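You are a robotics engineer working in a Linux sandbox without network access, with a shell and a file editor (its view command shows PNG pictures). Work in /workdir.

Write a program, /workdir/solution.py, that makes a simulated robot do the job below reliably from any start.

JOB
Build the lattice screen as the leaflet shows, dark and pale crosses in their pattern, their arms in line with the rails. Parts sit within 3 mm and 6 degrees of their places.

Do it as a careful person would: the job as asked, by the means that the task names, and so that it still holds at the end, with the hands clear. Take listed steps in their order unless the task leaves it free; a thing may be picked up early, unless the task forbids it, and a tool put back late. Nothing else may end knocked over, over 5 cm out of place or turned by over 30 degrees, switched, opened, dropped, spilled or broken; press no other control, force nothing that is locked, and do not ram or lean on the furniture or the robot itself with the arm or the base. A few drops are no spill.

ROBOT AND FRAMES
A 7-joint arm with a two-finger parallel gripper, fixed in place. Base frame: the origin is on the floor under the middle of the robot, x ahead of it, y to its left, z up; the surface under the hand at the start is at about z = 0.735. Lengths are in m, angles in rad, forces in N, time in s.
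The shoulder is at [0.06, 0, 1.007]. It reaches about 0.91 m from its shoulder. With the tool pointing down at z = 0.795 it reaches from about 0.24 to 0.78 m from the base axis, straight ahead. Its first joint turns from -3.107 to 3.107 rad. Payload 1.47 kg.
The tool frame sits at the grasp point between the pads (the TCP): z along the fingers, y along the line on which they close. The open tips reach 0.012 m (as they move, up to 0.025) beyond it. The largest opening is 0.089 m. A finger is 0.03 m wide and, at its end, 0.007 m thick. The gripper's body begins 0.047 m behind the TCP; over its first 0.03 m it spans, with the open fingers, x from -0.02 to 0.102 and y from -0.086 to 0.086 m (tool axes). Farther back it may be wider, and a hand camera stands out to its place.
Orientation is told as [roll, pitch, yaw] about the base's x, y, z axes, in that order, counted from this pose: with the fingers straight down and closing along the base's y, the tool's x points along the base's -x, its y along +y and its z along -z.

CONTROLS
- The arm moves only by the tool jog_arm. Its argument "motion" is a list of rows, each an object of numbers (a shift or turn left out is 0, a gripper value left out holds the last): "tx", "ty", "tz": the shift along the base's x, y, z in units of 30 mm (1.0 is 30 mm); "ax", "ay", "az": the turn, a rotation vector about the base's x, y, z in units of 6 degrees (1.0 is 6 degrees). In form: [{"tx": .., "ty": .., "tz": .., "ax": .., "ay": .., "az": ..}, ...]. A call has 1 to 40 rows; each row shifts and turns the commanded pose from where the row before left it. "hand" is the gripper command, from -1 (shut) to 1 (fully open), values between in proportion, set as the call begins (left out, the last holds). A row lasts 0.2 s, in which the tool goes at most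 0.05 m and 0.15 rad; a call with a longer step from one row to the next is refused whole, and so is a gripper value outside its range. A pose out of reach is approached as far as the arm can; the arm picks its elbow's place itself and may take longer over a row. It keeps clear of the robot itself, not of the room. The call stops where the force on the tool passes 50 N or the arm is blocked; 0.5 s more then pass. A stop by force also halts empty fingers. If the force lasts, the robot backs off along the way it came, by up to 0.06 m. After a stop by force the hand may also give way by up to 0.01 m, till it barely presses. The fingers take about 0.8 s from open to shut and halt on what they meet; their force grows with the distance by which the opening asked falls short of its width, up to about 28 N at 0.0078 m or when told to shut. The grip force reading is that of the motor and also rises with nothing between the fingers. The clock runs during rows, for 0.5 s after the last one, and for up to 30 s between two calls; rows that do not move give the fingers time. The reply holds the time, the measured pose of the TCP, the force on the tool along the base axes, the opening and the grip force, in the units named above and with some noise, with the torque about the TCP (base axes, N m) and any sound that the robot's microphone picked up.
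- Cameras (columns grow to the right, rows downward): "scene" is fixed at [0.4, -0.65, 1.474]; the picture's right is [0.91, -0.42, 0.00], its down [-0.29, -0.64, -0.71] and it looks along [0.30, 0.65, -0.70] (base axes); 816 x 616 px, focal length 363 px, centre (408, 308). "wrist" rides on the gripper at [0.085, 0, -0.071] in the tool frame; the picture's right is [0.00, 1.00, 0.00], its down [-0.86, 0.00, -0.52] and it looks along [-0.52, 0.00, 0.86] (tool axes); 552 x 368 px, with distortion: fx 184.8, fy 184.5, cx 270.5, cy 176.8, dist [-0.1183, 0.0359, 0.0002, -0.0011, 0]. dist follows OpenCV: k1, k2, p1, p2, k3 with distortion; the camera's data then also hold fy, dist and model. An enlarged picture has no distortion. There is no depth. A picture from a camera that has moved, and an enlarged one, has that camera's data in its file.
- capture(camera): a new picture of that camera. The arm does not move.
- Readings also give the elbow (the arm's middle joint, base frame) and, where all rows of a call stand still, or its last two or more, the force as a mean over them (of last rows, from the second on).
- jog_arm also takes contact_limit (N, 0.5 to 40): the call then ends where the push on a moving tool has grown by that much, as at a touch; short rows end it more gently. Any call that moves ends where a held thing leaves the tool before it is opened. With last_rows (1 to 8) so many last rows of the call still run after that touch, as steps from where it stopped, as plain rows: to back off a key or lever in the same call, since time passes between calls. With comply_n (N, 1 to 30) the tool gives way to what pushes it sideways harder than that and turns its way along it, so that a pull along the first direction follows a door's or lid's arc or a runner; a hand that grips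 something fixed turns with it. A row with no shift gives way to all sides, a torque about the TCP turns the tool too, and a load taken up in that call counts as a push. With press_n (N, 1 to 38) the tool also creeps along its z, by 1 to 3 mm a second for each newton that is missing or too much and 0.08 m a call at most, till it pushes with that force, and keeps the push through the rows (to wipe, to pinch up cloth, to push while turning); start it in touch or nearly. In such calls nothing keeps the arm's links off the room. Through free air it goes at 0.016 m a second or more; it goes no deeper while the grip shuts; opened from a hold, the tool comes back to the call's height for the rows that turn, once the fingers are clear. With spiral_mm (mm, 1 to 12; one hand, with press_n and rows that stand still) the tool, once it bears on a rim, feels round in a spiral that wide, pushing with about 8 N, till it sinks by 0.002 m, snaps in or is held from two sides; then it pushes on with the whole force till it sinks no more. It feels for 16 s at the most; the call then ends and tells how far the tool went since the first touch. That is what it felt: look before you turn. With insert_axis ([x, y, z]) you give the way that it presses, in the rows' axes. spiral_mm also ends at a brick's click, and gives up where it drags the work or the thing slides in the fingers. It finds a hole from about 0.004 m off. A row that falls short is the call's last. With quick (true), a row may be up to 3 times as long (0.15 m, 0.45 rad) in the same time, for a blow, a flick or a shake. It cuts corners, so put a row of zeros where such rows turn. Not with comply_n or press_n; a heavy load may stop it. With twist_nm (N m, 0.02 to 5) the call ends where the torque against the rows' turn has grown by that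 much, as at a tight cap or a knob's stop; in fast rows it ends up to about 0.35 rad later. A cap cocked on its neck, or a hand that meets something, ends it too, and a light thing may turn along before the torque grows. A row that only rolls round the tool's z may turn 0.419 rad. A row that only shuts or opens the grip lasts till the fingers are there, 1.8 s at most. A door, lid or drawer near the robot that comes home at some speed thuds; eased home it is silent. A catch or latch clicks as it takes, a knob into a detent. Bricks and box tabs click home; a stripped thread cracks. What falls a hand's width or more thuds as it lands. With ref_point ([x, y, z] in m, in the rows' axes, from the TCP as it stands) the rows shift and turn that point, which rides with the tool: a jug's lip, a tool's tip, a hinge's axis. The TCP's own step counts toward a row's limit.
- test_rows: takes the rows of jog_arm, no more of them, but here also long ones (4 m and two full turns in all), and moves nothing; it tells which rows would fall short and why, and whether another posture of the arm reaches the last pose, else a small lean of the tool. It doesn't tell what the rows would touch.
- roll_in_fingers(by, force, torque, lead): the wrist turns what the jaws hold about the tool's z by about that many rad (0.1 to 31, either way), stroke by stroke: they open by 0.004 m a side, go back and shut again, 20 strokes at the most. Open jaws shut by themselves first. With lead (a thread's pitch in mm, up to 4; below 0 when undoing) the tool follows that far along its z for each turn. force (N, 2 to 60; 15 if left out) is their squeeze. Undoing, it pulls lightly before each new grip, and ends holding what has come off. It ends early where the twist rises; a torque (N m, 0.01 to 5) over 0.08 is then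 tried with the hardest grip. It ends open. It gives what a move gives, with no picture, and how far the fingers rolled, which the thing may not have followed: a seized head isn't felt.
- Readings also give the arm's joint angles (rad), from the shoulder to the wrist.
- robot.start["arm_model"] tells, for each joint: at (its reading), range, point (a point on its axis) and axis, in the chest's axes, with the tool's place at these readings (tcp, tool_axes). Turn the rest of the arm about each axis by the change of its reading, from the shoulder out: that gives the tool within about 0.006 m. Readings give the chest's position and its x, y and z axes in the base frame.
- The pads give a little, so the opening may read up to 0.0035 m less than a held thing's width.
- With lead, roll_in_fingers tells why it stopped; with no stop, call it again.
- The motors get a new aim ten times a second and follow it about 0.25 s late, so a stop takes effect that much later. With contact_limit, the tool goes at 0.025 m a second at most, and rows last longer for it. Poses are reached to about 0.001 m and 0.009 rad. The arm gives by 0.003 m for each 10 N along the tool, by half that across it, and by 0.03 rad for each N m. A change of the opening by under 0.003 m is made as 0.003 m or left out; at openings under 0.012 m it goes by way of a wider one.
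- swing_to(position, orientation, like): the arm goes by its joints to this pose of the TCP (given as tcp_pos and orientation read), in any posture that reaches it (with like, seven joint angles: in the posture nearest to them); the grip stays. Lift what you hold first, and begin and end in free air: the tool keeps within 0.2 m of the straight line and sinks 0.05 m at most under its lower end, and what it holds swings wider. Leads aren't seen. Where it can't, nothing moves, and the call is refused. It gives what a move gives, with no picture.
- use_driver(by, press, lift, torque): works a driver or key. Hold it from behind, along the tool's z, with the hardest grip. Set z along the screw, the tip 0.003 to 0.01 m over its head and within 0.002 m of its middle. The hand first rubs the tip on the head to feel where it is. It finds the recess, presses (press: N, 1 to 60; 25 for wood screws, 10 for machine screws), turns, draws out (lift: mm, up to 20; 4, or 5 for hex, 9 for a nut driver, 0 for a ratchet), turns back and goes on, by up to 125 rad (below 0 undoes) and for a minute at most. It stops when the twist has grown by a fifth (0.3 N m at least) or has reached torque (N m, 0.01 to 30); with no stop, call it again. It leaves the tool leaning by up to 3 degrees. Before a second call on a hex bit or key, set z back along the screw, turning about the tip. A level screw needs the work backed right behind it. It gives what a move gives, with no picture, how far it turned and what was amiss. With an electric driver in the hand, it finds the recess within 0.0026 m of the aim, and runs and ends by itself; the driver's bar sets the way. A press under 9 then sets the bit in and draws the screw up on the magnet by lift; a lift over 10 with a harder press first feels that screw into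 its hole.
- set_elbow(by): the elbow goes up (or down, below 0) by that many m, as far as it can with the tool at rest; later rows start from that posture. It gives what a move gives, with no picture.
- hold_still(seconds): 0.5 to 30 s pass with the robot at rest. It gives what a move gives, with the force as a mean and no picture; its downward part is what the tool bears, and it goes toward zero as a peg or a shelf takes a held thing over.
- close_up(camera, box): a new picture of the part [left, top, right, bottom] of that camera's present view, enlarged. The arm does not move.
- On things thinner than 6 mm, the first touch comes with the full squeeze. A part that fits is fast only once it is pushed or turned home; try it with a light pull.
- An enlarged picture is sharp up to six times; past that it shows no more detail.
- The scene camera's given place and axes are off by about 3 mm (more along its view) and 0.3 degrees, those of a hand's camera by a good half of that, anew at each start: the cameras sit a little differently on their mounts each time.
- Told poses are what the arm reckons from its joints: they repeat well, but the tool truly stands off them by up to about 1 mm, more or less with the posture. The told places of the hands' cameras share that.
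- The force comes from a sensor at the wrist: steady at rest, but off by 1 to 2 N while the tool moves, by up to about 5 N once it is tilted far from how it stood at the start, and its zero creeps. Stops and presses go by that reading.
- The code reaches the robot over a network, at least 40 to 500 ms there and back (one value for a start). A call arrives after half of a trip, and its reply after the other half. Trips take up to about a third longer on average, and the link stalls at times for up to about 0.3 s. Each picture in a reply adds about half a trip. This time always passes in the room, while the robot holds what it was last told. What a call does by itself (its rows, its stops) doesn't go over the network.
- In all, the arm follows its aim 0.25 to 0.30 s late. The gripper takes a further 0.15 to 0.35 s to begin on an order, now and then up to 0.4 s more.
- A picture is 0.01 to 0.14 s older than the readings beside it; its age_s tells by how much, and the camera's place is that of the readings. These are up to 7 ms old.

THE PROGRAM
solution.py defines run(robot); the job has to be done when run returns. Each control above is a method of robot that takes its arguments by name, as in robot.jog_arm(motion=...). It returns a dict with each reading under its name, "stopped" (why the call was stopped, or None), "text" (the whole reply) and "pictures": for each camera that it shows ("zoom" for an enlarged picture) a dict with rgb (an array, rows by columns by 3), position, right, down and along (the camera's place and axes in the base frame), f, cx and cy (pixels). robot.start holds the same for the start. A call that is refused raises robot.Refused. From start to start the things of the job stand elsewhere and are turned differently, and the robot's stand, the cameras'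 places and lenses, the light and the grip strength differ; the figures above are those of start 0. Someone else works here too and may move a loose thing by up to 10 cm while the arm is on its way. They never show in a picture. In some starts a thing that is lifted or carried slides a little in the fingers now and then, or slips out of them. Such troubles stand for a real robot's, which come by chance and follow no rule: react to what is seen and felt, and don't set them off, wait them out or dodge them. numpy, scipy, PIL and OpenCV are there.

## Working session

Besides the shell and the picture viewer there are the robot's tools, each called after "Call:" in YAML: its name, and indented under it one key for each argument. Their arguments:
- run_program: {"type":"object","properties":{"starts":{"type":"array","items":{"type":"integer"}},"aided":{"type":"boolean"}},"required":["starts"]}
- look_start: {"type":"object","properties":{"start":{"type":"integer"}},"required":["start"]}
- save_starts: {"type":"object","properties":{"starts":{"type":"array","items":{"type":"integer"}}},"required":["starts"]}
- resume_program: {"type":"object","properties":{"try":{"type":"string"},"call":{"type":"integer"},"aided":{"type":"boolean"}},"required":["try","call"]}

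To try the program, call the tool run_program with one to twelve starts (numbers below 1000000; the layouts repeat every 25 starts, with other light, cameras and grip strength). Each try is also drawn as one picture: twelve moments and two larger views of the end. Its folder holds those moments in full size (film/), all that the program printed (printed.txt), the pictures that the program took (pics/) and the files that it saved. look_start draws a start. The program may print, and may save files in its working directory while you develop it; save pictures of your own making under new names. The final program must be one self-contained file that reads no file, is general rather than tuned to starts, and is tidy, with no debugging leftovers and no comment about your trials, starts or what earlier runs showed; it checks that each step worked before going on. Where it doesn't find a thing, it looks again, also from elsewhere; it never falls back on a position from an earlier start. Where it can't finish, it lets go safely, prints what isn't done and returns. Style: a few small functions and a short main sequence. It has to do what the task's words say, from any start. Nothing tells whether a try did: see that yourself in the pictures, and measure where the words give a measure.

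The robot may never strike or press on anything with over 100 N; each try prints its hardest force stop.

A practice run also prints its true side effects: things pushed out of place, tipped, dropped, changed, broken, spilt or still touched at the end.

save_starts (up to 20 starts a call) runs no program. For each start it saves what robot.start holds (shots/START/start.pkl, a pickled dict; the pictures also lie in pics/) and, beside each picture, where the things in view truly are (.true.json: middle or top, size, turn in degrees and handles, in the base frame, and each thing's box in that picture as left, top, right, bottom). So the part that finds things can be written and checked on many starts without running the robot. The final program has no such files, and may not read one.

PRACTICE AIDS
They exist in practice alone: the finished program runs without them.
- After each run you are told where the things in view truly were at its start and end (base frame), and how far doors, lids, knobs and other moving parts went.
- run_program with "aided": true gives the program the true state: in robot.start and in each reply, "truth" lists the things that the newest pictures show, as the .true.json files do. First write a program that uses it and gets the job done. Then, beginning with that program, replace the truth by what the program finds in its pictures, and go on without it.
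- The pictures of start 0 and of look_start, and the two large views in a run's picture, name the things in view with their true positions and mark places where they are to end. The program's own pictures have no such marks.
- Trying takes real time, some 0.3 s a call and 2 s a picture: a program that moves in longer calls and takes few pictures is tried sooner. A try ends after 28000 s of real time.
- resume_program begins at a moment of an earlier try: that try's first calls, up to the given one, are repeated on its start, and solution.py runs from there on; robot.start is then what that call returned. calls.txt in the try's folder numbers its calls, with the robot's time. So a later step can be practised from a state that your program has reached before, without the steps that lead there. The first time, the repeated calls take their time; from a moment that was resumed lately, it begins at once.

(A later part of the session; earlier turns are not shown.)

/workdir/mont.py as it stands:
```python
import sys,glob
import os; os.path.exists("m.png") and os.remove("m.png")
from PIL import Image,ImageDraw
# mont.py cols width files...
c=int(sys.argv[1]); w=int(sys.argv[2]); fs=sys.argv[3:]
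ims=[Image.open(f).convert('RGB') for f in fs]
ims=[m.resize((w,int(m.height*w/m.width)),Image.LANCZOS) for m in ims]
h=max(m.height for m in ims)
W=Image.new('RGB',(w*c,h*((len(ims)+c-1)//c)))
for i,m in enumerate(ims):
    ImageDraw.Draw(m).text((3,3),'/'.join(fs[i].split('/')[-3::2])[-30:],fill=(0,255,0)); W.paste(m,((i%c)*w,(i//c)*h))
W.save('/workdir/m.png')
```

```bash
cd /workdir; grep -n -E "found .* rail|CARRY rail|PICK rail|MISHAP|missing \[.+\]|lay[0-9]" runs/026_start1017/log.txt | cut -c1-220 | head -50; echo; grep -n -E "found .* rail|CARRY rail|PICK rail|MISHAP|missing \[.+\]|lay[0-9]" runs/026_start2017/log.txt | cut -c1-220 | head -90
```

```text
84:87 found 9 rail False [0.66   0.2917 0.7533] 0.92 1 0
85:87 found 9 rail False [0.3203 0.8049 0.7526] 0.89 1 0
86:87 found 9 rail False [0.2138 0.7172 0.7538] 0.89 1 0
88:87 lay001
304:135 PICK rail False [0.66   0.2917 0.7536] firm True rolled False cost 0.13 0.026 0.038 slant 1
501:169 PICK rail False [0.2138 0.7172 0.7537] firm True rolled False cost 0.83 0.026 0.038 slant 15
746:242 CARRY rail [0.32  0.805 0.754] 32 False
747:244 CARRY rail [0.32  0.805 0.754] 360 False
748:259 CARRY rail [0.32  0.805 0.754] 32 False
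749:261 CARRY rail [0.32  0.805 0.754] 360 False
750:261 MISHAP no rail can be taken 
827:271 lay142
829:273 CARRY rail [0.32  0.804 0.754] 32 False
830:276 CARRY rail [0.32  0.804 0.754] 360 False
831:290 CARRY rail [0.32  0.804 0.754] 32 False
832:292 CARRY rail [0.32  0.804 0.754] 360 False
833:299 MISHAP no rail can be taken 
914:309 lay152
916:311 CARRY rail [0.32  0.804 0.754] 32 False
917:314 CARRY rail [0.32  0.804 0.754] 360 False
918:329 CARRY rail [0.32  0.804 0.754] 32 False
919:332 CARRY rail [0.32  0.804 0.754] 360 False
920:338 MISHAP no rail can be taken 
1001:349 lay162
1003:351 CARRY rail [0.32  0.804 0.754] 32 False
1004:353 CARRY rail [0.32  0.804 0.754] 360 False
1005:365 CARRY rail [0.32  0.804 0.754] 32 False
1006:368 CARRY rail [0.32  0.804 0.754] 360 False
1007:373 MISHAP no rail can be taken 
1088:382 lay172
1090:384 CARRY rail [0.32  0.804 0.754] 32 False
1091:386 CARRY rail [0.32  0.804 0.754] 360 False
1092:399 CARRY rail [0.32  0.804 0.754] 32 False
1093:401 CARRY rail [0.32  0.804 0.754] 360 False
1094:407 MISHAP no rail can be taken 
1175:416 lay182
1177:419 CARRY rail [0.32  0.804 0.754] 32 False
1178:421 CARRY rail [0.32  0.804 0.754] 360 False
1179:435 CARRY rail [0.32  0.804 0.754] 32 False
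1180:436 CARRY rail [0.32  0.804 0.754] 360 False
1181:440 MISHAP no rail can be taken 
1262:449 lay192
1264:452 CARRY rail [0.32  0.804 0.753] 32 False
1265:454 CARRY rail [0.32  0.804 0.753] 360 False
1266:467 CARRY rail [0.32  0.804 0.753] 32 False
1267:470 CARRY rail [0.32  0.804 0.753] 360 False
1268:475 MISHAP no rail can be taken 
1349:484 lay202
1351:486 CARRY rail [0.32  0.804 0.753] 32 False
1352:488 CARRY rail [0.32  0.804 0.753] 360 False

86:89 found 9 rail False [0.318  0.8025 0.7519] 0.87 1 0
88:89 found 9 rail False [0.6579 0.2911 0.7534] 0.85 1 0
89:89 found 9 rail False [0.2125 0.7154 0.7526] 0.85 1 0
92:89 lay001
316:129 PICK rail False [0.6579 0.2911 0.7536] firm True rolled False cost 0.13 0.026 0.038 slant 1
508:166 PICK rail False [0.2125 0.7154 0.7537] firm True rolled False cost 0.83 0.026 0.038 slant 15
771:242 CARRY rail [0.318 0.803 0.754] 70 False
772:245 CARRY rail [0.318 0.803 0.754] 708 False
773:260 CARRY rail [0.318 0.803 0.754] 70 False
774:263 CARRY rail [0.318 0.803 0.754] 708 False
775:263 MISHAP no rail can be taken 
851:273 lay141
853:276 CARRY rail [0.318 0.802 0.753] 70 False
854:279 CARRY rail [0.318 0.802 0.753] 708 False
855:294 CARRY rail [0.318 0.802 0.753] 70 True
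856:294 PICK rail False [0.3181 0.802  0.7533] firm False rolled False cost 7.34 0.035 0.048 slant 48
878:295 MISHAP the rail is not in the fingers 
1020:384 found 9 rail False [0.421  0.4166 0.7725] 0.74 84 0
1021:384 found 9 rail False [0.3622 0.3669 0.7591] 0.73 81 0
1025:384 lay162
1061:423 CARRY rail [0.421 0.417 0.773] 42 False
1062:429 CARRY rail [0.421 0.417 0.773] 516 True
1063:429 PICK rail False [0.421  0.4166 0.7725] firm False rolled False cost 2.03 0.018 0.032 slant 6
1088:437 CARRY rail [0.296 0.645 0.76 ] 42 True
1089:437 PICK rail False [0.2964 0.6446 0.7595] firm False rolled True cost 4.67 0.026 0.042 slant 25
1098:438 MISHAP the rail is not where it was 
1265:516 found 9 rail False [0.2908 0.6534 0.7531] 0.86 0 0
1269:549 found 14 rail False [0.5449 0.4862 0.7618] 0.7 47 0
1271:549 lay197
1331:579 CARRY rail [0.545 0.486 0.762] 6 False
1332:581 CARRY rail [0.545 0.486 0.762] 108 False
1333:593 CARRY rail [0.545 0.486 0.762] 6 False
1334:595 CARRY rail [0.545 0.486 0.762] 108 True
1335:595 PICK rail False [0.5449 0.4862 0.7624] firm False rolled False cost 6.56 0.034 0.044 slant 25
1349:596 MISHAP the rail is not in the fingers 
1496:699 found 9 rail False [0.5428 0.4829 0.7575] 0.62 90 0
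1498:788 missing ['cross', 'dark cross', 'rail']
1565:1022 missing ['dark cross', 'rail']
1622:1282 missing ['dark cross', 'rail']
1623:1282 lay269
1625:1282 CARRY rail [0.543 0.483 0.757] 6 False
1626:1283 CARRY rail [0.543 0.483 0.757] 108 True
1627:1283 PICK rail False [0.5428 0.4829 0.7572] firm False rolled False cost 2.03 0.018 0.032 slant 0
1656:1288 CARRY rail [0.344 0.683 0.756] 6 False
1657:1289 CARRY rail [0.344 0.683 0.756] 108 True
1658:1289 PICK rail False [0.3441 0.6827 0.7559] firm False rolled True cost 3.57 0.018 0.034 slant 32
1663:1290 MISHAP the rail is not where it was 
1747:1370 found 9 rail False [0.3358 0.6879 0.7533] 0.89 1 0
1748:1429 missing ['dark cross']
1815:1559 missing ['dark cross']
1872:1714 missing ['dark cross']
1873:1714 lay326
1891:1727 MISHAP the cross is not in the fingers 
1977:1839 missing ['dark cross']
2043:1967 missing ['dark cross']
2100:2150 missing ['dark cross']
2101:2150 lay379
2437:2333 MISHAP the cross is not where it was 
2525:2407 found 9 rail False [0.4466 0.3328 0.7762] 0.72 82 0
2526:2444 missing ['dark cross', 'cross', 'cross', 'dark cross']
2593:2573 missing ['cross', 'cross', 'dark cross']
2648:2753 missing ['cross', 'cross', 'dark cross']
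2649:2753 lay483
2693:2774 MISHAP the fingers met something at the cross 
2779:2879 missing ['cross', 'cross', 'dark cross']
2845:2995 missing ['cross']
2902:3178 missing ['cross']
2903:3178 lay539
2968:3217 CARRY rail [0.444 0.33  0.776] 0 False
2969:3219 CARRY rail [0.444 0.33  0.776] 6 False
2970:3229 CARRY rail [0.444 0.33  0.776] 0 False
2971:3232 CARRY rail [0.444 0.33  0.776] 6 True
2972:3232 PICK rail False [0.4437 0.3305 0.7761] firm False rolled False cost 5.3 0.02 0.03 slant 27
2999:3237 MISHAP the rail did not stay as it was put 
3084:3313 found 9 rail False [0.3784 0.7181 0.7559] 0.76 90 0
3085:3363 missing ['cross']
3151:3495 missing ['cross']
3208:3688 missing ['cross']
3209:3688 lay606
3258:3707 MISHAP the cross has slipped 
3344:3791 missing ['cross']
3414:3916 missing ['cross']
3475:4030 missing ['cross']
3476:4030 lay665
3537:4064 CARRY rail [0.378 0.717 0.757] 16 False
3538:4066 CARRY rail [0.378 0.717 0.757] 114 True
3539:4066 PICK rail False [0.3782 0.7175 0.7573] firm False rolled False cost 3.09 0.018 0.032 slant 15
3566:4075 CARRY rail [0.426 0.374 0.755] 16 True
3567:4075 PICK rail False [0.4265 0.3739 0.7551] firm False rolled True cost 4.07 0.026 0.04 slant 24
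3574:4076 MISHAP the rail is not where it was 
```

```bash
cd /workdir; grep -n -E "found .* rail|CARRY rail|PICK rail" runs/025_start2017/log.txt | cut -c1-220 | head -20; echo; grep -n -E "LETGO|PICK|MISHAP|missing \[.+\]|lay[0-9]" runs/026_start1015/log.txt | cut -c1-200 | head -120
```

```text
88:134 found 9 rail False [0.658  0.291  0.7531] 0.86 1 0
89:134 found 9 rail False [0.2125 0.7155 0.752 ] 0.85 1 0
90:134 found 9 rail False [0.3178 0.8011 0.7533] 0.82 1 0
316:196 PICK rail False [0.658  0.291  0.7535] firm True rolled False cost 0.13 0.026 0.038 slant 1
515:238 PICK rail False [0.2125 0.7155 0.7535] firm True rolled False cost 0.83 0.026 0.038 slant 15
956:662 CARRY rail [0.318 0.802 0.753] 70 True
957:662 PICK rail False [0.3179 0.8018 0.7533] firm False rolled True cost 5.47 0.026 0.044 slant 25
987:666 PICK rail False [0.3451 0.6466 0.7534] firm True rolled False cost 0.33 0.026 0.038 slant 0

91:89 lay001
94:91 PICK cross False [0.5106 0.3184 0.7764] firm True rolled False cost -0.33 0.0203 0.034 slant 1
118:97 PICK finial False [0.4702 0.4873 0.7644] firm True rolled False cost -0.33 0.02 0.034 slant 0
143:102 PICK cross True [0.2411 0.4213 0.7764] firm True rolled False cost -0.33 0.0203 0.034 slant 0
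172:107 PICK cross False [0.3336 0.3679 0.7764] firm True rolled False cost -0.33 0.0203 0.034 slant 0
198:112 PICK cross False [0.5813 0.3353 0.7812] firm True rolled False cost -0.33 0.0203 0.034 slant 0
232:117 PICK cross True [0.2913 0.2861 0.7764] firm True rolled False cost -0.33 0.0203 0.034 slant 0
277:125 PICK rail False [0.1606 0.6667 0.7518] firm True rolled False cost 0.33 0.026 0.038 slant 1
327:131 PICK cross False [0.2086 0.3676 0.7764] firm True rolled False cost -0.33 0.0203 0.034 slant 0
357:138 PICK cross True [0.0542 0.5034 0.7764] firm True rolled False cost -0.33 0.0203 0.034 slant 0
385:146 PICK cross True [0.1348 0.5943 0.7764] firm True rolled False cost -0.33 0.0203 0.034 slant 1
401:150 LETGO cross [-0.267 -0.055  0.035]
405:150 MISHAP experiment 
488:246 missing ['rail']
557:410 missing ['cross']
609:424 lay102
612:426 PICK cross True [0.1379 0.5916 0.7764] firm True rolled False cost -0.33 0.0203 0.034 slant 0
639:435 PICK cross False [0.4645 0.1699 0.7764] firm True rolled False cost -0.33 0.0203 0.034 slant 0
692:448 PICK rail False [0.2005 0.7386 0.7519] firm True rolled False cost 0.83 0.026 0.038 slant 15
743:455 PICK cross True [0.0112 0.6377 0.7764] firm True rolled False cost -0.33 0.0203 0.034 slant 0
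773:464 PICK cross False [0.4486 0.08   0.7764] firm True rolled False cost -0.33 0.0203 0.034 slant 1
808:474 PICK cross False [0.7117 0.1629 0.7437] firm False rolled False cost 2.9 0.016 0.028 slant 44
820:476 MISHAP the cross has slipped 
898:575 missing ['rail']
965:730 missing ['cross']
1012:739 lay167
1015:741 PICK cross False [0.7111 0.1684 0.7435] firm False rolled False cost 2.9 0.016 0.028 slant 44
1039:747 LETGO cross [0.403 0.043 0.021]
1043:747 MISHAP experiment 
1121:880 missing ['rail']
1187:890 lay187
1192:907 PICK cross False [0.684  0.1976 0.7463] firm False rolled False cost 3.57 0.015 0.076 slant 40
1205:908 MISHAP the cross has slipped 
1280:1009 missing ['rail']
1350:1020 lay206
1353:1023 PICK cross False [0.6793 0.1841 0.7462] firm False rolled False cost 2.55 0.016 0.028 slant 49
1365:1026 PICK cross False [0.6793 0.182  0.7464] firm False rolled False cost 2.42 0.068 0.08 slant 11
1396:1072 PICK cross False [0.2163 0.6361 0.7528] firm False rolled False cost 3.05 0.016 0.028 slant 45
1432:1089 PICK cross False [0.0787 0.609  0.7809] firm True rolled False cost -0.33 0.0203 0.034 slant 0
1460:1099 PICK cross True [0.0993 0.4185 0.7764] firm True rolled False cost -0.33 0.0203 0.034 slant 0
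1512:1126 PICK rail False [0.5631 0.183  0.7522] firm False rolled False cost 1.78 0.026 0.038 slant 3
1541:1131 PICK rail False [0.5591 0.2126 0.7519] firm True rolled False cost 0.33 0.026 0.038 slant 0
1568:1134 MISHAP the rail did not stay as it was put 
1641:1184 missing ['rail']
1701:1310 missing ['rail']
1744:1450 missing ['rail']
1745:1450 lay260
1748:1451 PICK rail False [0.3654 0.4432 0.9777] firm True rolled False cost 0.13 0.026 0.038 slant 0
1756:1452 MISHAP the rail is not where it was 
1829:1519 missing ['rail']
1886:1586 missing ['rail']
1929:1726 missing ['rail']
1930:1726 lay276
1932:1727 MISHAP no rail can be taken 
2042:1861 missing ['cross', 'cross', 'rail']
2102:2074 missing ['cross', 'cross', 'rail']
2149:2337 missing ['cross', 'cross', 'rail']
2150:2337 lay298
2156:2346 PICK cross False [0.3902 0.5005 0.7588] firm False rolled False cost 3.41 0.034 0.06 slant 17
2183:2364 PICK cross False [0.2811 0.6591 0.7528] firm False rolled False cost 3.05 0.016 0.028 slant 45
2202:2369 LETGO cross [-0.187  0.083  0.035]
2206:2369 MISHAP experiment 
2348:2502 missing ['rail', 'rail']
2424:2717 missing ['rail', 'dark cross', 'rail']
2476:2865 missing ['rail', 'rail']
2477:2865 lay344
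2483:2881 PICK cross True [0.4222 0.4694 0.7595] firm False rolled False cost 3.54 0.043 0.054 slant 9
2491:2882 MISHAP the fingers met something at the cross 
2636:3006 missing ['rail', 'rail', 'dark cross', 'dark cross', 'rail']
2705:3188 missing ['rail', 'rail', 'dark cross', 'cross', 'cross', 'dark cross', 'rail']
2757:3482 missing ['rail', 'rail', 'dark cross', 'cross', 'dark cross', 'rail']
2758:3482 lay394
2761:3487 PICK cross True [0.4227 0.47   0.7596] firm False rolled False cost 2.9 0.016 0.028 slant 25
2769:3487 MISHAP the fingers met something at the cross 
2858:3625 missing ['rail', 'dark cross', 'rail', 'dark cross', 'dark cross', 'rail']
2934:3851 missing ['rail', 'dark cross', 'rail', 'dark cross', 'cross', 'cross', 'dark cross', 'rail']
2988:4109 missing ['rail', 'dark cross', 'rail', 'dark cross', 'cross', 'dark cross', 'rail']
2989:4109 lay435
2992:4114 PICK cross True [0.423  0.4705 0.7594] firm False rolled False cost 3.05 0.016 0.028 slant 25
3000:4114 MISHAP the fingers met something at the cross 
3071:4200 missing ['rail', 'dark cross', 'rail', 'dark cross', 'dark cross', 'rail']
3148:4434 missing ['dark cross', 'cross', 'rail', 'dark cross', 'cross', 'cross', 'dark cross', 'rail']
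3201:4777 missing ['rail', 'dark cross', 'rail', 'dark cross', 'cross', 'cross', 'dark cross', 'rail']
3202:4777 lay473
3205:4800 PICK rail False [0.4272 0.4272 0.7758] firm False rolled True cost 3.0 0.026 0.04 slant 20
3232:4807 PICK cross True [0.4286 0.4787 0.758 ] firm False rolled False cost 3.1 0.016 0.03 slant 12
3244:4808 MISHAP the cross has slipped 
3318:4934 missing ['dark cross', 'dark cross', 'rail', 'dark cross', 'cross', 'dark cross', 'rail']
3390:5181 missing ['dark cross', 'dark cross', 'cross', 'rail', 'dark cross', 'cross', 'cross', 'dark cross', 'rail']
3448:5473 missing ['dark cross', 'dark cross', 'cross', 'rail', 'dark cross', 'cross', 'cross', 'dark cross', 'rail']
3449:5473 lay518
3452:5475 PICK cross True [0.4245 0.4692 0.7591] firm False rolled False cost 3.05 0.016 0.028 slant 26
3481:5487 PICK cross True [0.4723 0.4391 0.7572] firm False rolled False cost 2.55 0.016 0.028 slant 51
3512:5518 PICK cross False [0.5116 0.404  0.7563] firm False rolled False cost 3.74 0.034 0.062 slant 8
3523:5519 MISHAP the cross does not come away 
3597:5668 missing ['rail', 'dark cross', 'rail']
3672:5882 missing ['cross', 'rail', 'dark cross', 'cross', 'cross', 'dark cross', 'rail']
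3724:6193 missing ['cross', 'rail', 'dark cross', 'cross', 'cross', 'dark cross', 'rail']
3725:6193 lay572
3728:6196 PICK cross True [0.5002 0.3161 0.7525] firm False rolled False cost 3.05 0.016 0.028 slant 46
3758:6202 PICK cross False [0.342  0.3209 0.7525] firm False rolled False cost 3.55 0.016 0.028 slant 30
3784:6212 PICK cross False [0.2686 0.3921 0.7525] firm False rolled False cost 2.4 0.016 0.028 slant 59
3799:6218 PICK cross False [0.2696 0.3902 0.7542] firm False rolled False cost 2.55 0.016 0.028 slant 60
3824:6231 PICK cross False [0.2637 0.634  0.7525] firm False rolled False cost 2.9 0.016 0.028 slant 45
3850:6240 PICK cross False [0.5089 0.494  0.7847] firm False rolled False cost 3.05 0.016 0.028 slant 20
3858:6241 MISHAP the fingers met something at the cross 
3932:6382 missing ['rail', 'dark cross', 'dark cross', 'rail']
4002:6634 missing ['cross', 'rail', 'dark cross', 'cross', 'cross', 'dark cross', 'rail']
4056:6967 missing ['cross', 'rail', 'dark cross', 'cross', 'cross', 'dark cross', 'rail']
4057:6967 lay636
4063:7010 PICK cross False [0.5123 0.4046 0.7559] firm False rolled False cost 3.82 0.034 0.06 slant 8
4075:7011 MISHAP the cross has slipped 
4150:7165 missing ['rail', 'dark cross', 'dark cross', 'rail']
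4222:7393 missing ['cross', 'rail', 'dark cross', 'cross', 'cross', 'dark cross', 'rail']
4280:7744 missing ['cross', 'rail', 'dark cross', 'cross', 'cross', 'dark cross', 'rail']
4281:7744 lay682
4287:7784 PICK cross False [0.5129 0.4044 0.7562] firm False rolled False cost 3.2 0.046 0.056 slant 11
4316:7800 PICK cross False [0.5793 0.2343 0.753 ] firm False rolled False cost 2.9 0.016 0.028 slant 45
4346:7815 PICK cross True [0.4355 0.563  0.7799] firm False rolled False cost 2.42 0.068 0.08 slant 44
4353:7816 MISHAP the cross is not where it was 
```

```bash
cd /workdir; sed -n 1541,1580p runs/026_start1015/log.txt | cut -c1-210; sed -n 1625,1645p runs/026_start1015/log.txt | cut -c1-210;  sed -n 1744,1760p runs/026_start1015/log.txt | cut -c1-210; sed -n 1929,1960p runs/026_start1015/log.txt | cut -c1-250
```

```text
1131 PICK rail False [0.5591 0.2126 0.7519] firm True rolled False cost 0.33 0.026 0.038 slant 0
1131     2499.3 [0.5872, 0.1855, 0.8191] [0.007, 0.003, 2.354] F [-1.5, 1.1, -0.8] gap 0.0384 j -0.101 1.089 None
1131     2502.1 [0.5586, 0.2136, 0.8284] [0.007, 0.003, 2.354] F [-1.6, 1.2, -1.0] gap 0.0384 j -0.086 1.166 None
1131     2503.2 [0.5586, 0.2135, 0.8286] [0.007, 0.003, 2.354] F [-1.6, 1.2, -0.9] gap 0.0384 j -0.086 1.166 None
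1131 refine rail 0.81 [ 0.3 -0.2  0.1] [-0.1 -0.  -0. ] fit241
1131     2505.1 [0.5595, 0.2129, 0.8081] [0.007, 0.003, 2.354] F [-1.3, 1.1, -0.9] gap 0.0384 j -0.082 1.162 None
1131     2507.6 [0.5586, 0.2137, 0.7731] [0.007, 0.003, 2.354] F [-1.7, 1.2, -0.8] gap 0.0384 j -0.077 1.159 None
1132 refine rail 0.8 [-0.2 -0.1 -0. ] [-0.3  0.4  0. ] fit242
1132     2509.6 [0.5589, 0.2138, 0.7734] [0.014, 0.0, 2.355] F [-1.5, 1.2, -0.8] gap 0.0384 j -0.077 1.159 None
1132     2511.0 [0.5588, 0.2138, 0.7733] [0.016, 0.0, 2.355] F [-1.4, 1.2, -0.7] gap 0.0259 j -0.077 1.159 None
1132     2513.1 [0.5592, 0.2133, 0.7958] [0.014, 0.0, 2.355] F [-1.5, 1.1, -1.2] gap 0.0259 j -0.08 1.161 None
1132 held rail ((0.81), ([-0.3,  0.1,  0.3]), ([ 0. , -0.2,  0. ])) ((0.82), ([-0.3,  0.1,  0.4]), ([ 0.1, -0.2,  0. ])) 
1132 fit243
1133     2517.9 [0.5158, 0.2928, 1.0255] [0.009, 0.002, 2.347] F [-1.4, 1.0, -1.5] gap 0.0259 j -0.03 1.363 None
1133     2520.5 [0.3642, 0.4452, 1.0252] [-0.002, -0.004, 2.349] F [-1.6, 1.3, -1.5] gap 0.0259 j 0.143 1.782 None
1133     2521.5 [0.3642, 0.4451, 1.025] [-0.002, -0.004, 2.349] F [-1.7, 1.3, -1.3] gap 0.0259 j 0.143 1.784 None
1134 held rail ((0.8), ([0.2, 0.2, 0.3]), ([ 0.1,  0.1, -0.1])) ((0.8), ([0.2, 0.2, 0.5]), ([ 0.1,  0.1, -0.1])) 
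1134 fit244
1134     2523.9 [0.3642, 0.4451, 1.0134] [-0.002, -0.004, 2.349] F [-1.5, 1.1, -1.0] gap 0.0259 j 0.143 1.784 None
1134     2526.3 [0.3644, 0.4454, 1.0074] [-0.002, -0.002, 2.349] F [-1.8, 0.9, -0.4] gap 0.0259 j 0.143 1.784 stopped in row 8: the force on the tool changed by as much as was asked; the commanded pose now lies
1134 lowered, high by [-0.4  1.   7.8]
1134     2532.1 [0.3645, 0.4442, 1.0052] [0.005, 0.002, 2.349] F [-1.9, 1.0, 1.8] gap 0.0259 j 0.143 1.784 None
1134     2534.2 [0.3647, 0.4446, 1.0031] [0.0, 0.0, 2.349] F [-1.7, 0.7, 0.5] gap 0.0259 j 0.145 1.784 stopped in row 6: the force on the tool changed by as much as was asked; the commanded pose now lies on the
1134 lowered, high by [-0.1  0.2  3.5]
1134     2535.6 [0.3648, 0.4445, 1.003] [0.009, -0.003, 2.349] F [-1.9, 1.0, -0.9] gap 0.0379 j 0.143 1.78 None
1134     2537.7 [0.3645, 0.4445, 1.0478] [0.009, -0.005, 2.351] F [-1.8, 1.2, -0.9] gap 0.0379 j 0.148 1.78 None
1134 refine rail 0.46 [-0.1  0.8  0.3] [-0.3  0.   0.1] fit245
1134 MISHAP the rail did not stay as it was put 
1134     2540.2 [0.3646, 0.4441, 1.0779] [0.014, -0.009, 2.351] F [-1.7, 1.3, -0.9] gap 0.0379 j 0.15 1.778 None
1134     2541.6 [0.3642, 0.4436, 1.0975] [0.019, -0.012, 2.351] F [-1.6, 1.3, -0.6] gap 0.0379 j 0.152 1.777 None
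1134     2544.9 [0.3714, 0.3767, 1.0379] [0.01, -0.351, 1.665] F [-1.8, 1.1, -1.0] gap 0.0379 j 0.059 2.089 None
1134     2545.9 [0.3714, 0.3769, 1.0379] [0.01, -0.351, 1.667] F [-1.9, 1.1, -0.9] gap 0.0379 j 0.059 2.089 None
1134     2547.8 [0.3714, 0.3769, 1.038] [0.01, -0.351, 1.667] F [-2.0, 0.9, -1.0] gap 0.0888 j 0.059 2.089 None
1135     2551.9 [0.3467, 0.3935, 1.0376] [-0.185, 0.103, -2.908] F [-1.5, 1.1, -0.9] gap 0.0888 j 0.093 0.614 None
1135     2555.4 [0.3218, 0.4103, 1.0377] [0.23, 0.038, -1.178] F [-1.7, 1.1, -0.8] gap 0.0888 j 0.12 -0.873 None
1135     2558.7 [0.301, 0.425, 1.0381] [0.003, -0.353, 0.269] F [-1.8, 1.0, -0.6] gap 0.0888 j 0.136 -2.121 None
1135     2559.8 [0.3011, 0.4249, 1.0379] [0.003, -0.353, 0.269] F [-1.9, 0.9, -0.7] gap 0.0888 j 0.136 -2.119 None
1135 refine cross 0.46 [-0.  -0.   0.1] [-0.1  0.1 -0.2] fit246
1135 INSPECT 0 True
1135 MISFIT dark cross 1.1 0.8 [0.4196 0.3904 0.9423]
1139     2619.4 [0.4144, 0.3944, 1.0197] [0.002, 0.004, 2.408] F [-2.0, 1.2, -0.5] gap 0.0888 j 0.38 1.625 None
1139     2622.9 [0.2913, 0.4768, 1.0199] [0.002, 0.0, 2.688] F [-1.8, 1.3, -0.8] gap 0.0888 j 0.511 1.646 None
1139 swivel [-0.46  0.02  0.51 -0.   -0.1   0.01  0.08] [ 1.12  0.18 -0.    1.67 -0.    1.29  1.57] 0.003 True
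1139     2624.6 [0.2923, 0.4763, 1.0203] [0.002, 0.0, 2.686] F [-2.1, 1.3, -0.9] gap 0.0888 j 0.016 1.574 None
1139 swung [-0.  -0.1  0.3 -1.8  0.9 -1.8]
1139     2625.7 [0.2926, 0.4763, 1.02] [0.002, 0.002, 2.686] F [-2.1, 1.4, -1.0] gap 0.0888 j 0.017 1.574 None
1139     2628.9 [0.1522, 0.5222, 1.02] [0.002, 0.002, 2.965] F [-2.1, 1.3, -0.6] gap 0.0888 j 0.171 1.597 None
1139     2630.0 [0.1524, 0.522, 1.0201] [0.0, 0.002, 2.963] F [-2.0, 1.4, -0.7] gap 0.0888 j 0.171 1.597 None
1140     2633.2 [0.0037, 0.5265, 1.0199] [0.0, 0.002, -3.035] F [-2.2, 1.0, -0.9] gap 0.0888 j 0.325 1.614 None
1140 swivel [-0.29  0.01  0.33  0.   -0.06  0.    0.04] [ 1.68  0.18 -0.    1.67 -0.    1.29  1.57] 0.002 True
1140     2634.6 [0.0051, 0.5271, 1.0206] [0.0, 0.002, -3.035] F [-1.9, 1.2, -0.8] gap 0.0888 j 0.122 1.585 None
1140 swung [ 0.5 -0.   0.6  0.2 -2.   1.9]
1140     2635.6 [0.005, 0.5272, 1.0204] [0.0, 0.002, -3.035] F [-2.0, 1.2, -0.8] gap 0.0888 j 0.124 1.585 None
1140 refine crest 0.75 [ 0.6  0.2 -0.3] [-0.1 -0.2 -0.2] fit251
1140 refine finial 0.56 [-0.1 -0.1 -0.4] [-0.1 -0.   0. ] fit252
1140 refine finial 0.58 [ 0.1 -0.1 -1.1] [ 0.6  0.6 -0.1] fit253
1184 missing ['rail']
1184     2667.7 [0.005, 0.5272, 1.0204] [0.0, 0.002, -3.035] F [-2.1, 1.2, -0.9] gap 0.0888 j 0.124 1.585 None
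1185     2671.3 [-0.0041, 0.4969, 1.0204] [0.0, 0.005, -1.583] F [-2.1, 1.2, -0.7] gap 0.0888 j 0.246 0.155 None
1185 swivel [-0.23 -0.    0.25  0.   -0.02 -0.    0.01] [ 1.7   0.08 -0.    1.8  -0.    1.27  0.14] 0.001 True
1185     2672.7 [-0.0036, 0.496, 1.0201] [0.0, 0.004, -1.585] F [-1.9, 0.8, -0.4] gap 0.0888 j 0.014 0.141 None
1450 missing ['rail']
1450 lay260
1450 /workdir/runs/026_start1015 874 MB
1451  rail [0.365 0.443 0.978] 2 True
1451 PICK rail False [0.3654 0.4432 0.9777] firm True rolled False cost 0.13 0.026 0.038 slant 0
1451     2908.4 [-0.0027, 0.5962, 1.0201] [0.001, -0.002, -1.986] F [-2.0, 1.4, -1.0] gap 0.0379 j 0.044 0.532 None
1452     2912.6 [0.3659, 0.4426, 1.0525] [0.0, -0.002, 2.356] F [-2.1, 1.3, -1.0] gap 0.0379 j -0.405 1.689 None
1452 swivel [ 0.35  0.02 -0.4  -0.    0.09  0.   -0.06] [ 0.97  0.21 -0.    1.54 -0.    1.39  1.75] 0.002 True
1452     2914.2 [0.3654, 0.4431, 1.0524] [0.0, -0.002, 2.358] F [-2.2, 1.2, -1.1] gap 0.0379 j 0.007 1.751 None
1452 swung [-0.  -0.1 -0.2  1.4  1.4 -1.4]
1452     2915.4 [0.365, 0.4429, 1.0526] [0.0, -0.002, 2.358] F [-2.0, 1.5, -1.1] gap 0.0379 j 0.005 1.751 None
1452 refine rail 0.42 [0.4 0.2 0.1] [-0.   0.2  0.2] fit261
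1452 MISHAP the rail is not where it was 
1452     2917.9 [0.3649, 0.4428, 1.0824] [0.0, -0.002, 2.36] F [-2.0, 1.4, -1.3] gap 0.0379 j 0.009 1.751 None
1452     2919.1 [0.365, 0.4429, 1.1029] [0.0, -0.002, 2.36] F [-1.9, 1.3, -1.0] gap 0.0379 j 0.01 1.751 None
1452     2922.5 [0.3726, 0.3767, 1.0386] [0.001, -0.349, 1.667] F [-2.2, 1.2, -0.8] gap 0.0379 j -0.066 2.108 None
1452     2923.6 [0.3725, 0.377, 1.0386] [0.001, -0.349, 1.668] F [-2.2, 1.2, -0.9] gap 0.0379 j -0.066 2.108 None
1726 missing ['rail']
1726 lay276
1726 /workdir/runs/026_start1015 880 MB
1727 MISHAP no rail can be taken 
1727     3284.0 [-0.0033, 0.5967, 1.05] [-0.002, 0.0, -1.988] F [-1.7, 1.6, -1.2] gap 0.0888 j 0.052 0.534 None
1727     3285.5 [-0.0032, 0.5965, 1.07] [-0.002, 0.0, -1.988] F [-1.8, 1.8, -1.5] gap 0.0888 j 0.056 0.534 None
1727     3289.0 [0.1916, 0.4818, 1.0527] [-0.136, -0.14, 2.967] F [-1.6, 1.8, -1.4] gap 0.0888 j -0.15 1.368 None
1727     3292.2 [0.3716, 0.3759, 1.0378] [0.0, -0.353, 1.669] F [-1.8, 1.7, -1.2] gap 0.0888 j -0.398 2.15 None
1727 swivel [ 0.41 -0.02 -0.39  0.01 -0.07 -0.02  0.05] [ 0.78 -0.14 -0.01  2.07  0.32  1.01  2.1 ] 0.002 True
1727     3293.8 [0.3718, 0.3762, 1.0383] [0.0, -0.353, 1.669] F [-1.9, 1.9, -1.1] gap 0.0888 j -0.028 2.098 None
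1727 swung [ 0.  -0.5  0.1  3.9  0.4  3.1]
1727     3294.8 [0.3718, 0.3762, 1.0383] [0.0, -0.353, 1.669] F [-2.0, 2.0, -1.1] gap 0.0888 j -0.03 2.1 None
1727     3299.1 [0.3467, 0.393, 1.0382] [-0.187, 0.105, -2.908] F [-1.8, 1.9, -1.2] gap 0.0888 j 0.007 0.621 None
1727     3302.5 [0.3218, 0.4109, 1.0379] [0.227, 0.031, -1.176] F [-1.5, 1.8, -1.2] gap 0.0888 j 0.044 -0.86 None
1727     3305.7 [0.3019, 0.4253, 1.0384] [-0.002, -0.351, 0.271] F [-1.6, 2.0, -1.5] gap 0.0888 j 0.068 -2.112 None
1727     3306.8 [0.3019, 0.4253, 1.0385] [0.0, -0.351, 0.269] F [-1.6, 1.6, -1.4] gap 0.0888 j 0.068 -2.11 None
1728 refine cross 0.26 [ 0.2  0.2 -0.2] [ 0.2 -0.2  0.1] fit277
1728     3311.4 [0.3525, 0.3961, 1.0431] [0.187, 0.009, -1.388] F [-2.0, 1.7, -1.5] gap 0.0888 j 0.068 -0.716 None
1728     3314.7 [0.3989, 0.3697, 1.0486] [-0.064, 0.058, -2.883] F [-2.1, 1.3, -1.0] gap 0.0888 j 0.024 0.55 None
1728     3318.0 [0.4423, 0.3455, 1.0529] [-0.002, -0.178, 2.049] F [-2.0, 1.8, -1.5] gap 0.0888 j -0.051 1.705 None
1728     3319.1 [0.442, 0.3456, 1.0529] [-0.002, -0.177, 2.05] F [-2.2, 1.9, -1.5] gap 0.0888 j -0.051 1.705 None
1728     3323.8 [0.4071, 0.3789, 1.0524] [0.014, 0.026, -2.187] F [-1.5, 1.6, -1.1] gap 0.0888 j 0.12 -0.11 None
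1728     3327.7 [0.3756, 0.4086, 1.0524] [-0.002, -0.178, -0.396] F [-1.9, 1.9, -1.2] gap 0.0888 j 0.272 -1.693 None
1728     3328.8 [0.3757, 0.4085, 1.0524] [0.0, -0.178, -0.398] F [-1.9, 1.8, -1.2] gap 0.0888 j 0.272 -1.691 None
1729     3333.4 [0.4114, 0.3877, 1.0556] [0.081, 0.016, -2.272] F [-2.0, 2.4, -1.4] gap 0.0888 j 0.162 0.033 None
1729     3337.1 [0.4429, 0.3689, 1.0583] [-0.002, 0.0, 2.395] F [-2.3, 2.5, -1.3] gap 0.0888 j 0.044 1.52 None
1729     3338.1 [0.4428, 0.3694, 1.058] [-0.002, 0.0, 2.396] F [-2.2, 2.0, -1.2] gap 0.0888 j 0.044 1.518 None
1729     3339.1 [0.4413, 0.3713, 1.0599] [-0.002, 0.0, 2.396] F [-2.1, 2.0, -1.3] gap 0.0888 j 0.045 1.524 None
1730 refine cross 0.34 [-0.3 -0.2  0.6] [ 0.2 -0.  -0. ] fit278
1730 INSPECT 0 True
1730 MISFIT dark cross 0.9 0.7 [0.4193 0.3902 0.9427]
1731 refine cross 0.23 [ 0.4  0.8 -0.6] [-1.2  0.  -1.2] fit279
```

```bash
cd /workdir; R=runs/026_start1015; python mont.py 2 640 $R/fit244.jpg $R/fit245.jpg $R/fit246.jpg $R/fit261.jpg $R/fit277.jpg $R/fit278.jpg;  sed -n 1960,1990p $R/log.txt | cut -c1-200; ls $R/fit27* $R/fit28*
```

```text
1731 refine cross 0.23 [ 0.4  0.8 -0.6] [-1.2  0.  -1.2] fit279
1731     3343.6 [0.41, 0.3849, 1.0539] [0.003, -0.171, 2.147] F [-1.9, 1.8, -0.9] gap 0.0888 j 0.044 1.719 None
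1731     3344.6 [0.41, 0.3849, 1.0537] [0.003, -0.171, 2.147] F [-2.0, 1.8, -1.0] gap 0.0888 j 0.044 1.719 None
1731     3349.5 [0.3709, 0.4135, 1.0536] [0.016, 0.031, -2.089] F [-2.1, 2.0, -1.3] gap 0.0888 j 0.22 -0.101 None
1731     3353.4 [0.3378, 0.4391, 1.0532] [0.002, -0.176, -0.297] F [-1.9, 1.8, -1.2] gap 0.0888 j 0.375 -1.691 None
1731     3354.5 [0.3378, 0.4391, 1.0533] [0.002, -0.176, -0.298] F [-2.0, 1.8, -1.3] gap 0.0888 j 0.375 -1.691 None
1732     3359.0 [0.3752, 0.4223, 1.0565] [0.084, 0.018, -2.175] F [-2.0, 2.0, -1.5] gap 0.0888 j 0.253 0.045 None
1732     3362.7 [0.4081, 0.4078, 1.0591] [0.003, 0.0, 2.496] F [-2.2, 1.8, -1.3] gap 0.0888 j 0.124 1.529 None
1732     3363.8 [0.408, 0.4078, 1.0591] [0.003, 0.0, 2.496] F [-2.0, 1.9, -1.1] gap 0.0888 j 0.124 1.529 None
1732     3364.9 [0.4057, 0.408, 1.0601] [0.003, 0.0, 2.487] F [-2.1, 1.7, -1.3] gap 0.0888 j 0.126 1.541 None
1733 refine cross 0.14 [-0.2 -0.2 -0.8] [-0.7 -0.5 -0.2] fit280
1733 INSPECT 0 False
1733 refine cross 0.26 [-0.6  0.3 -0.7] [-0.2 -0.6  0.4] fit281
1733     3368.9 [0.3779, 0.4222, 1.0534] [0.002, -0.173, 2.234] F [-2.0, 1.8, -1.0] gap 0.0888 j 0.122 1.735 None
1733     3369.9 [0.3779, 0.4223, 1.0534] [0.002, -0.171, 2.234] F [-2.1, 1.8, -1.0] gap 0.0888 j 0.122 1.733 None
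1734     3374.7 [0.3357, 0.4481, 1.0532] [0.016, 0.025, -2.004] F [-1.7, 1.9, -1.1] gap 0.0888 j 0.312 -0.077 None
1734     3378.6 [0.2995, 0.4707, 1.0538] [-0.004, -0.171, -0.213] F [-1.8, 1.7, -1.4] gap 0.0888 j 0.483 -1.667 None
1734 swivel [-0.44  0.02  0.49 -0.01 -0.07  0.02  0.05] [ 1.18  0.14 -0.01  1.64 -0.18  1.33 -1.72] 0.003 True
1734     3380.1 [0.3001, 0.471, 1.0535] [0.0, -0.173, -0.215] F [-1.9, 1.9, -1.2] gap 0.0888 j -0.021 -1.719 None
1734 swung [-0.  -0.1  0.   0.3  1.5 -6.1]
1734     3381.2 [0.3002, 0.471, 1.0533] [0.0, -0.175, -0.213] F [-1.8, 2.0, -1.5] gap 0.0888 j -0.019 -1.717 None
1734     3385.8 [0.3393, 0.4573, 1.0563] [0.08, 0.011, -2.087] F [-1.8, 1.8, -1.2] gap 0.0888 j -0.12 0.002 None
1734     3389.4 [0.3726, 0.4455, 1.0596] [-0.004, -0.004, 2.583] F [-1.6, 2.0, -1.2] gap 0.0888 j -0.325 1.464 None
1734     3390.5 [0.3726, 0.4455, 1.0595] [-0.004, -0.002, 2.585] F [-1.6, 1.9, -1.3] gap 0.0888 j -0.325 1.463 None
1735 refine cross 0.16 [-0.3  0.1 -0.3] [-0.4 -0.2 -0.1] fit282
1735 INSPECT 0 False
1736 refine cross 0.28 [-0.4  0.5 -0.7] [-0.4 -0.6 -0.2] fit283
1736 INSPECT 0 True
1736 MISFIT dark cross 0.9 1.1 [0.3121 0.4967 0.9418]
1736 refine rail 0.52 [ 1.3  1.  -2.3] [ 0.4 -1.2 -0.5] fit284
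1736 INSPECT 2 False
runs/026_start1015/fit270.jpg
runs/026_start1015/fit271.jpg
runs/026_start1015/fit272.jpg
runs/026_start1015/fit273.jpg
runs/026_start1015/fit274.jpg
runs/026_start1015/fit275.jpg
runs/026_start1015/fit277.jpg
runs/026_start1015/fit278.jpg
runs/026_start1015/fit279.jpg
runs/026_start1015/fit280.jpg
runs/026_start1015/fit281.jpg
runs/026_start1015/fit282.jpg
runs/026_start1015/fit283.jpg
runs/026_start1015/fit284.jpg
runs/026_start1015/fit285.jpg
runs/026_start1015/fit286.jpg
runs/026_start1015/fit287.jpg
runs/026_start1015/fit288.jpg
runs/026_start1015/fit289.jpg
```

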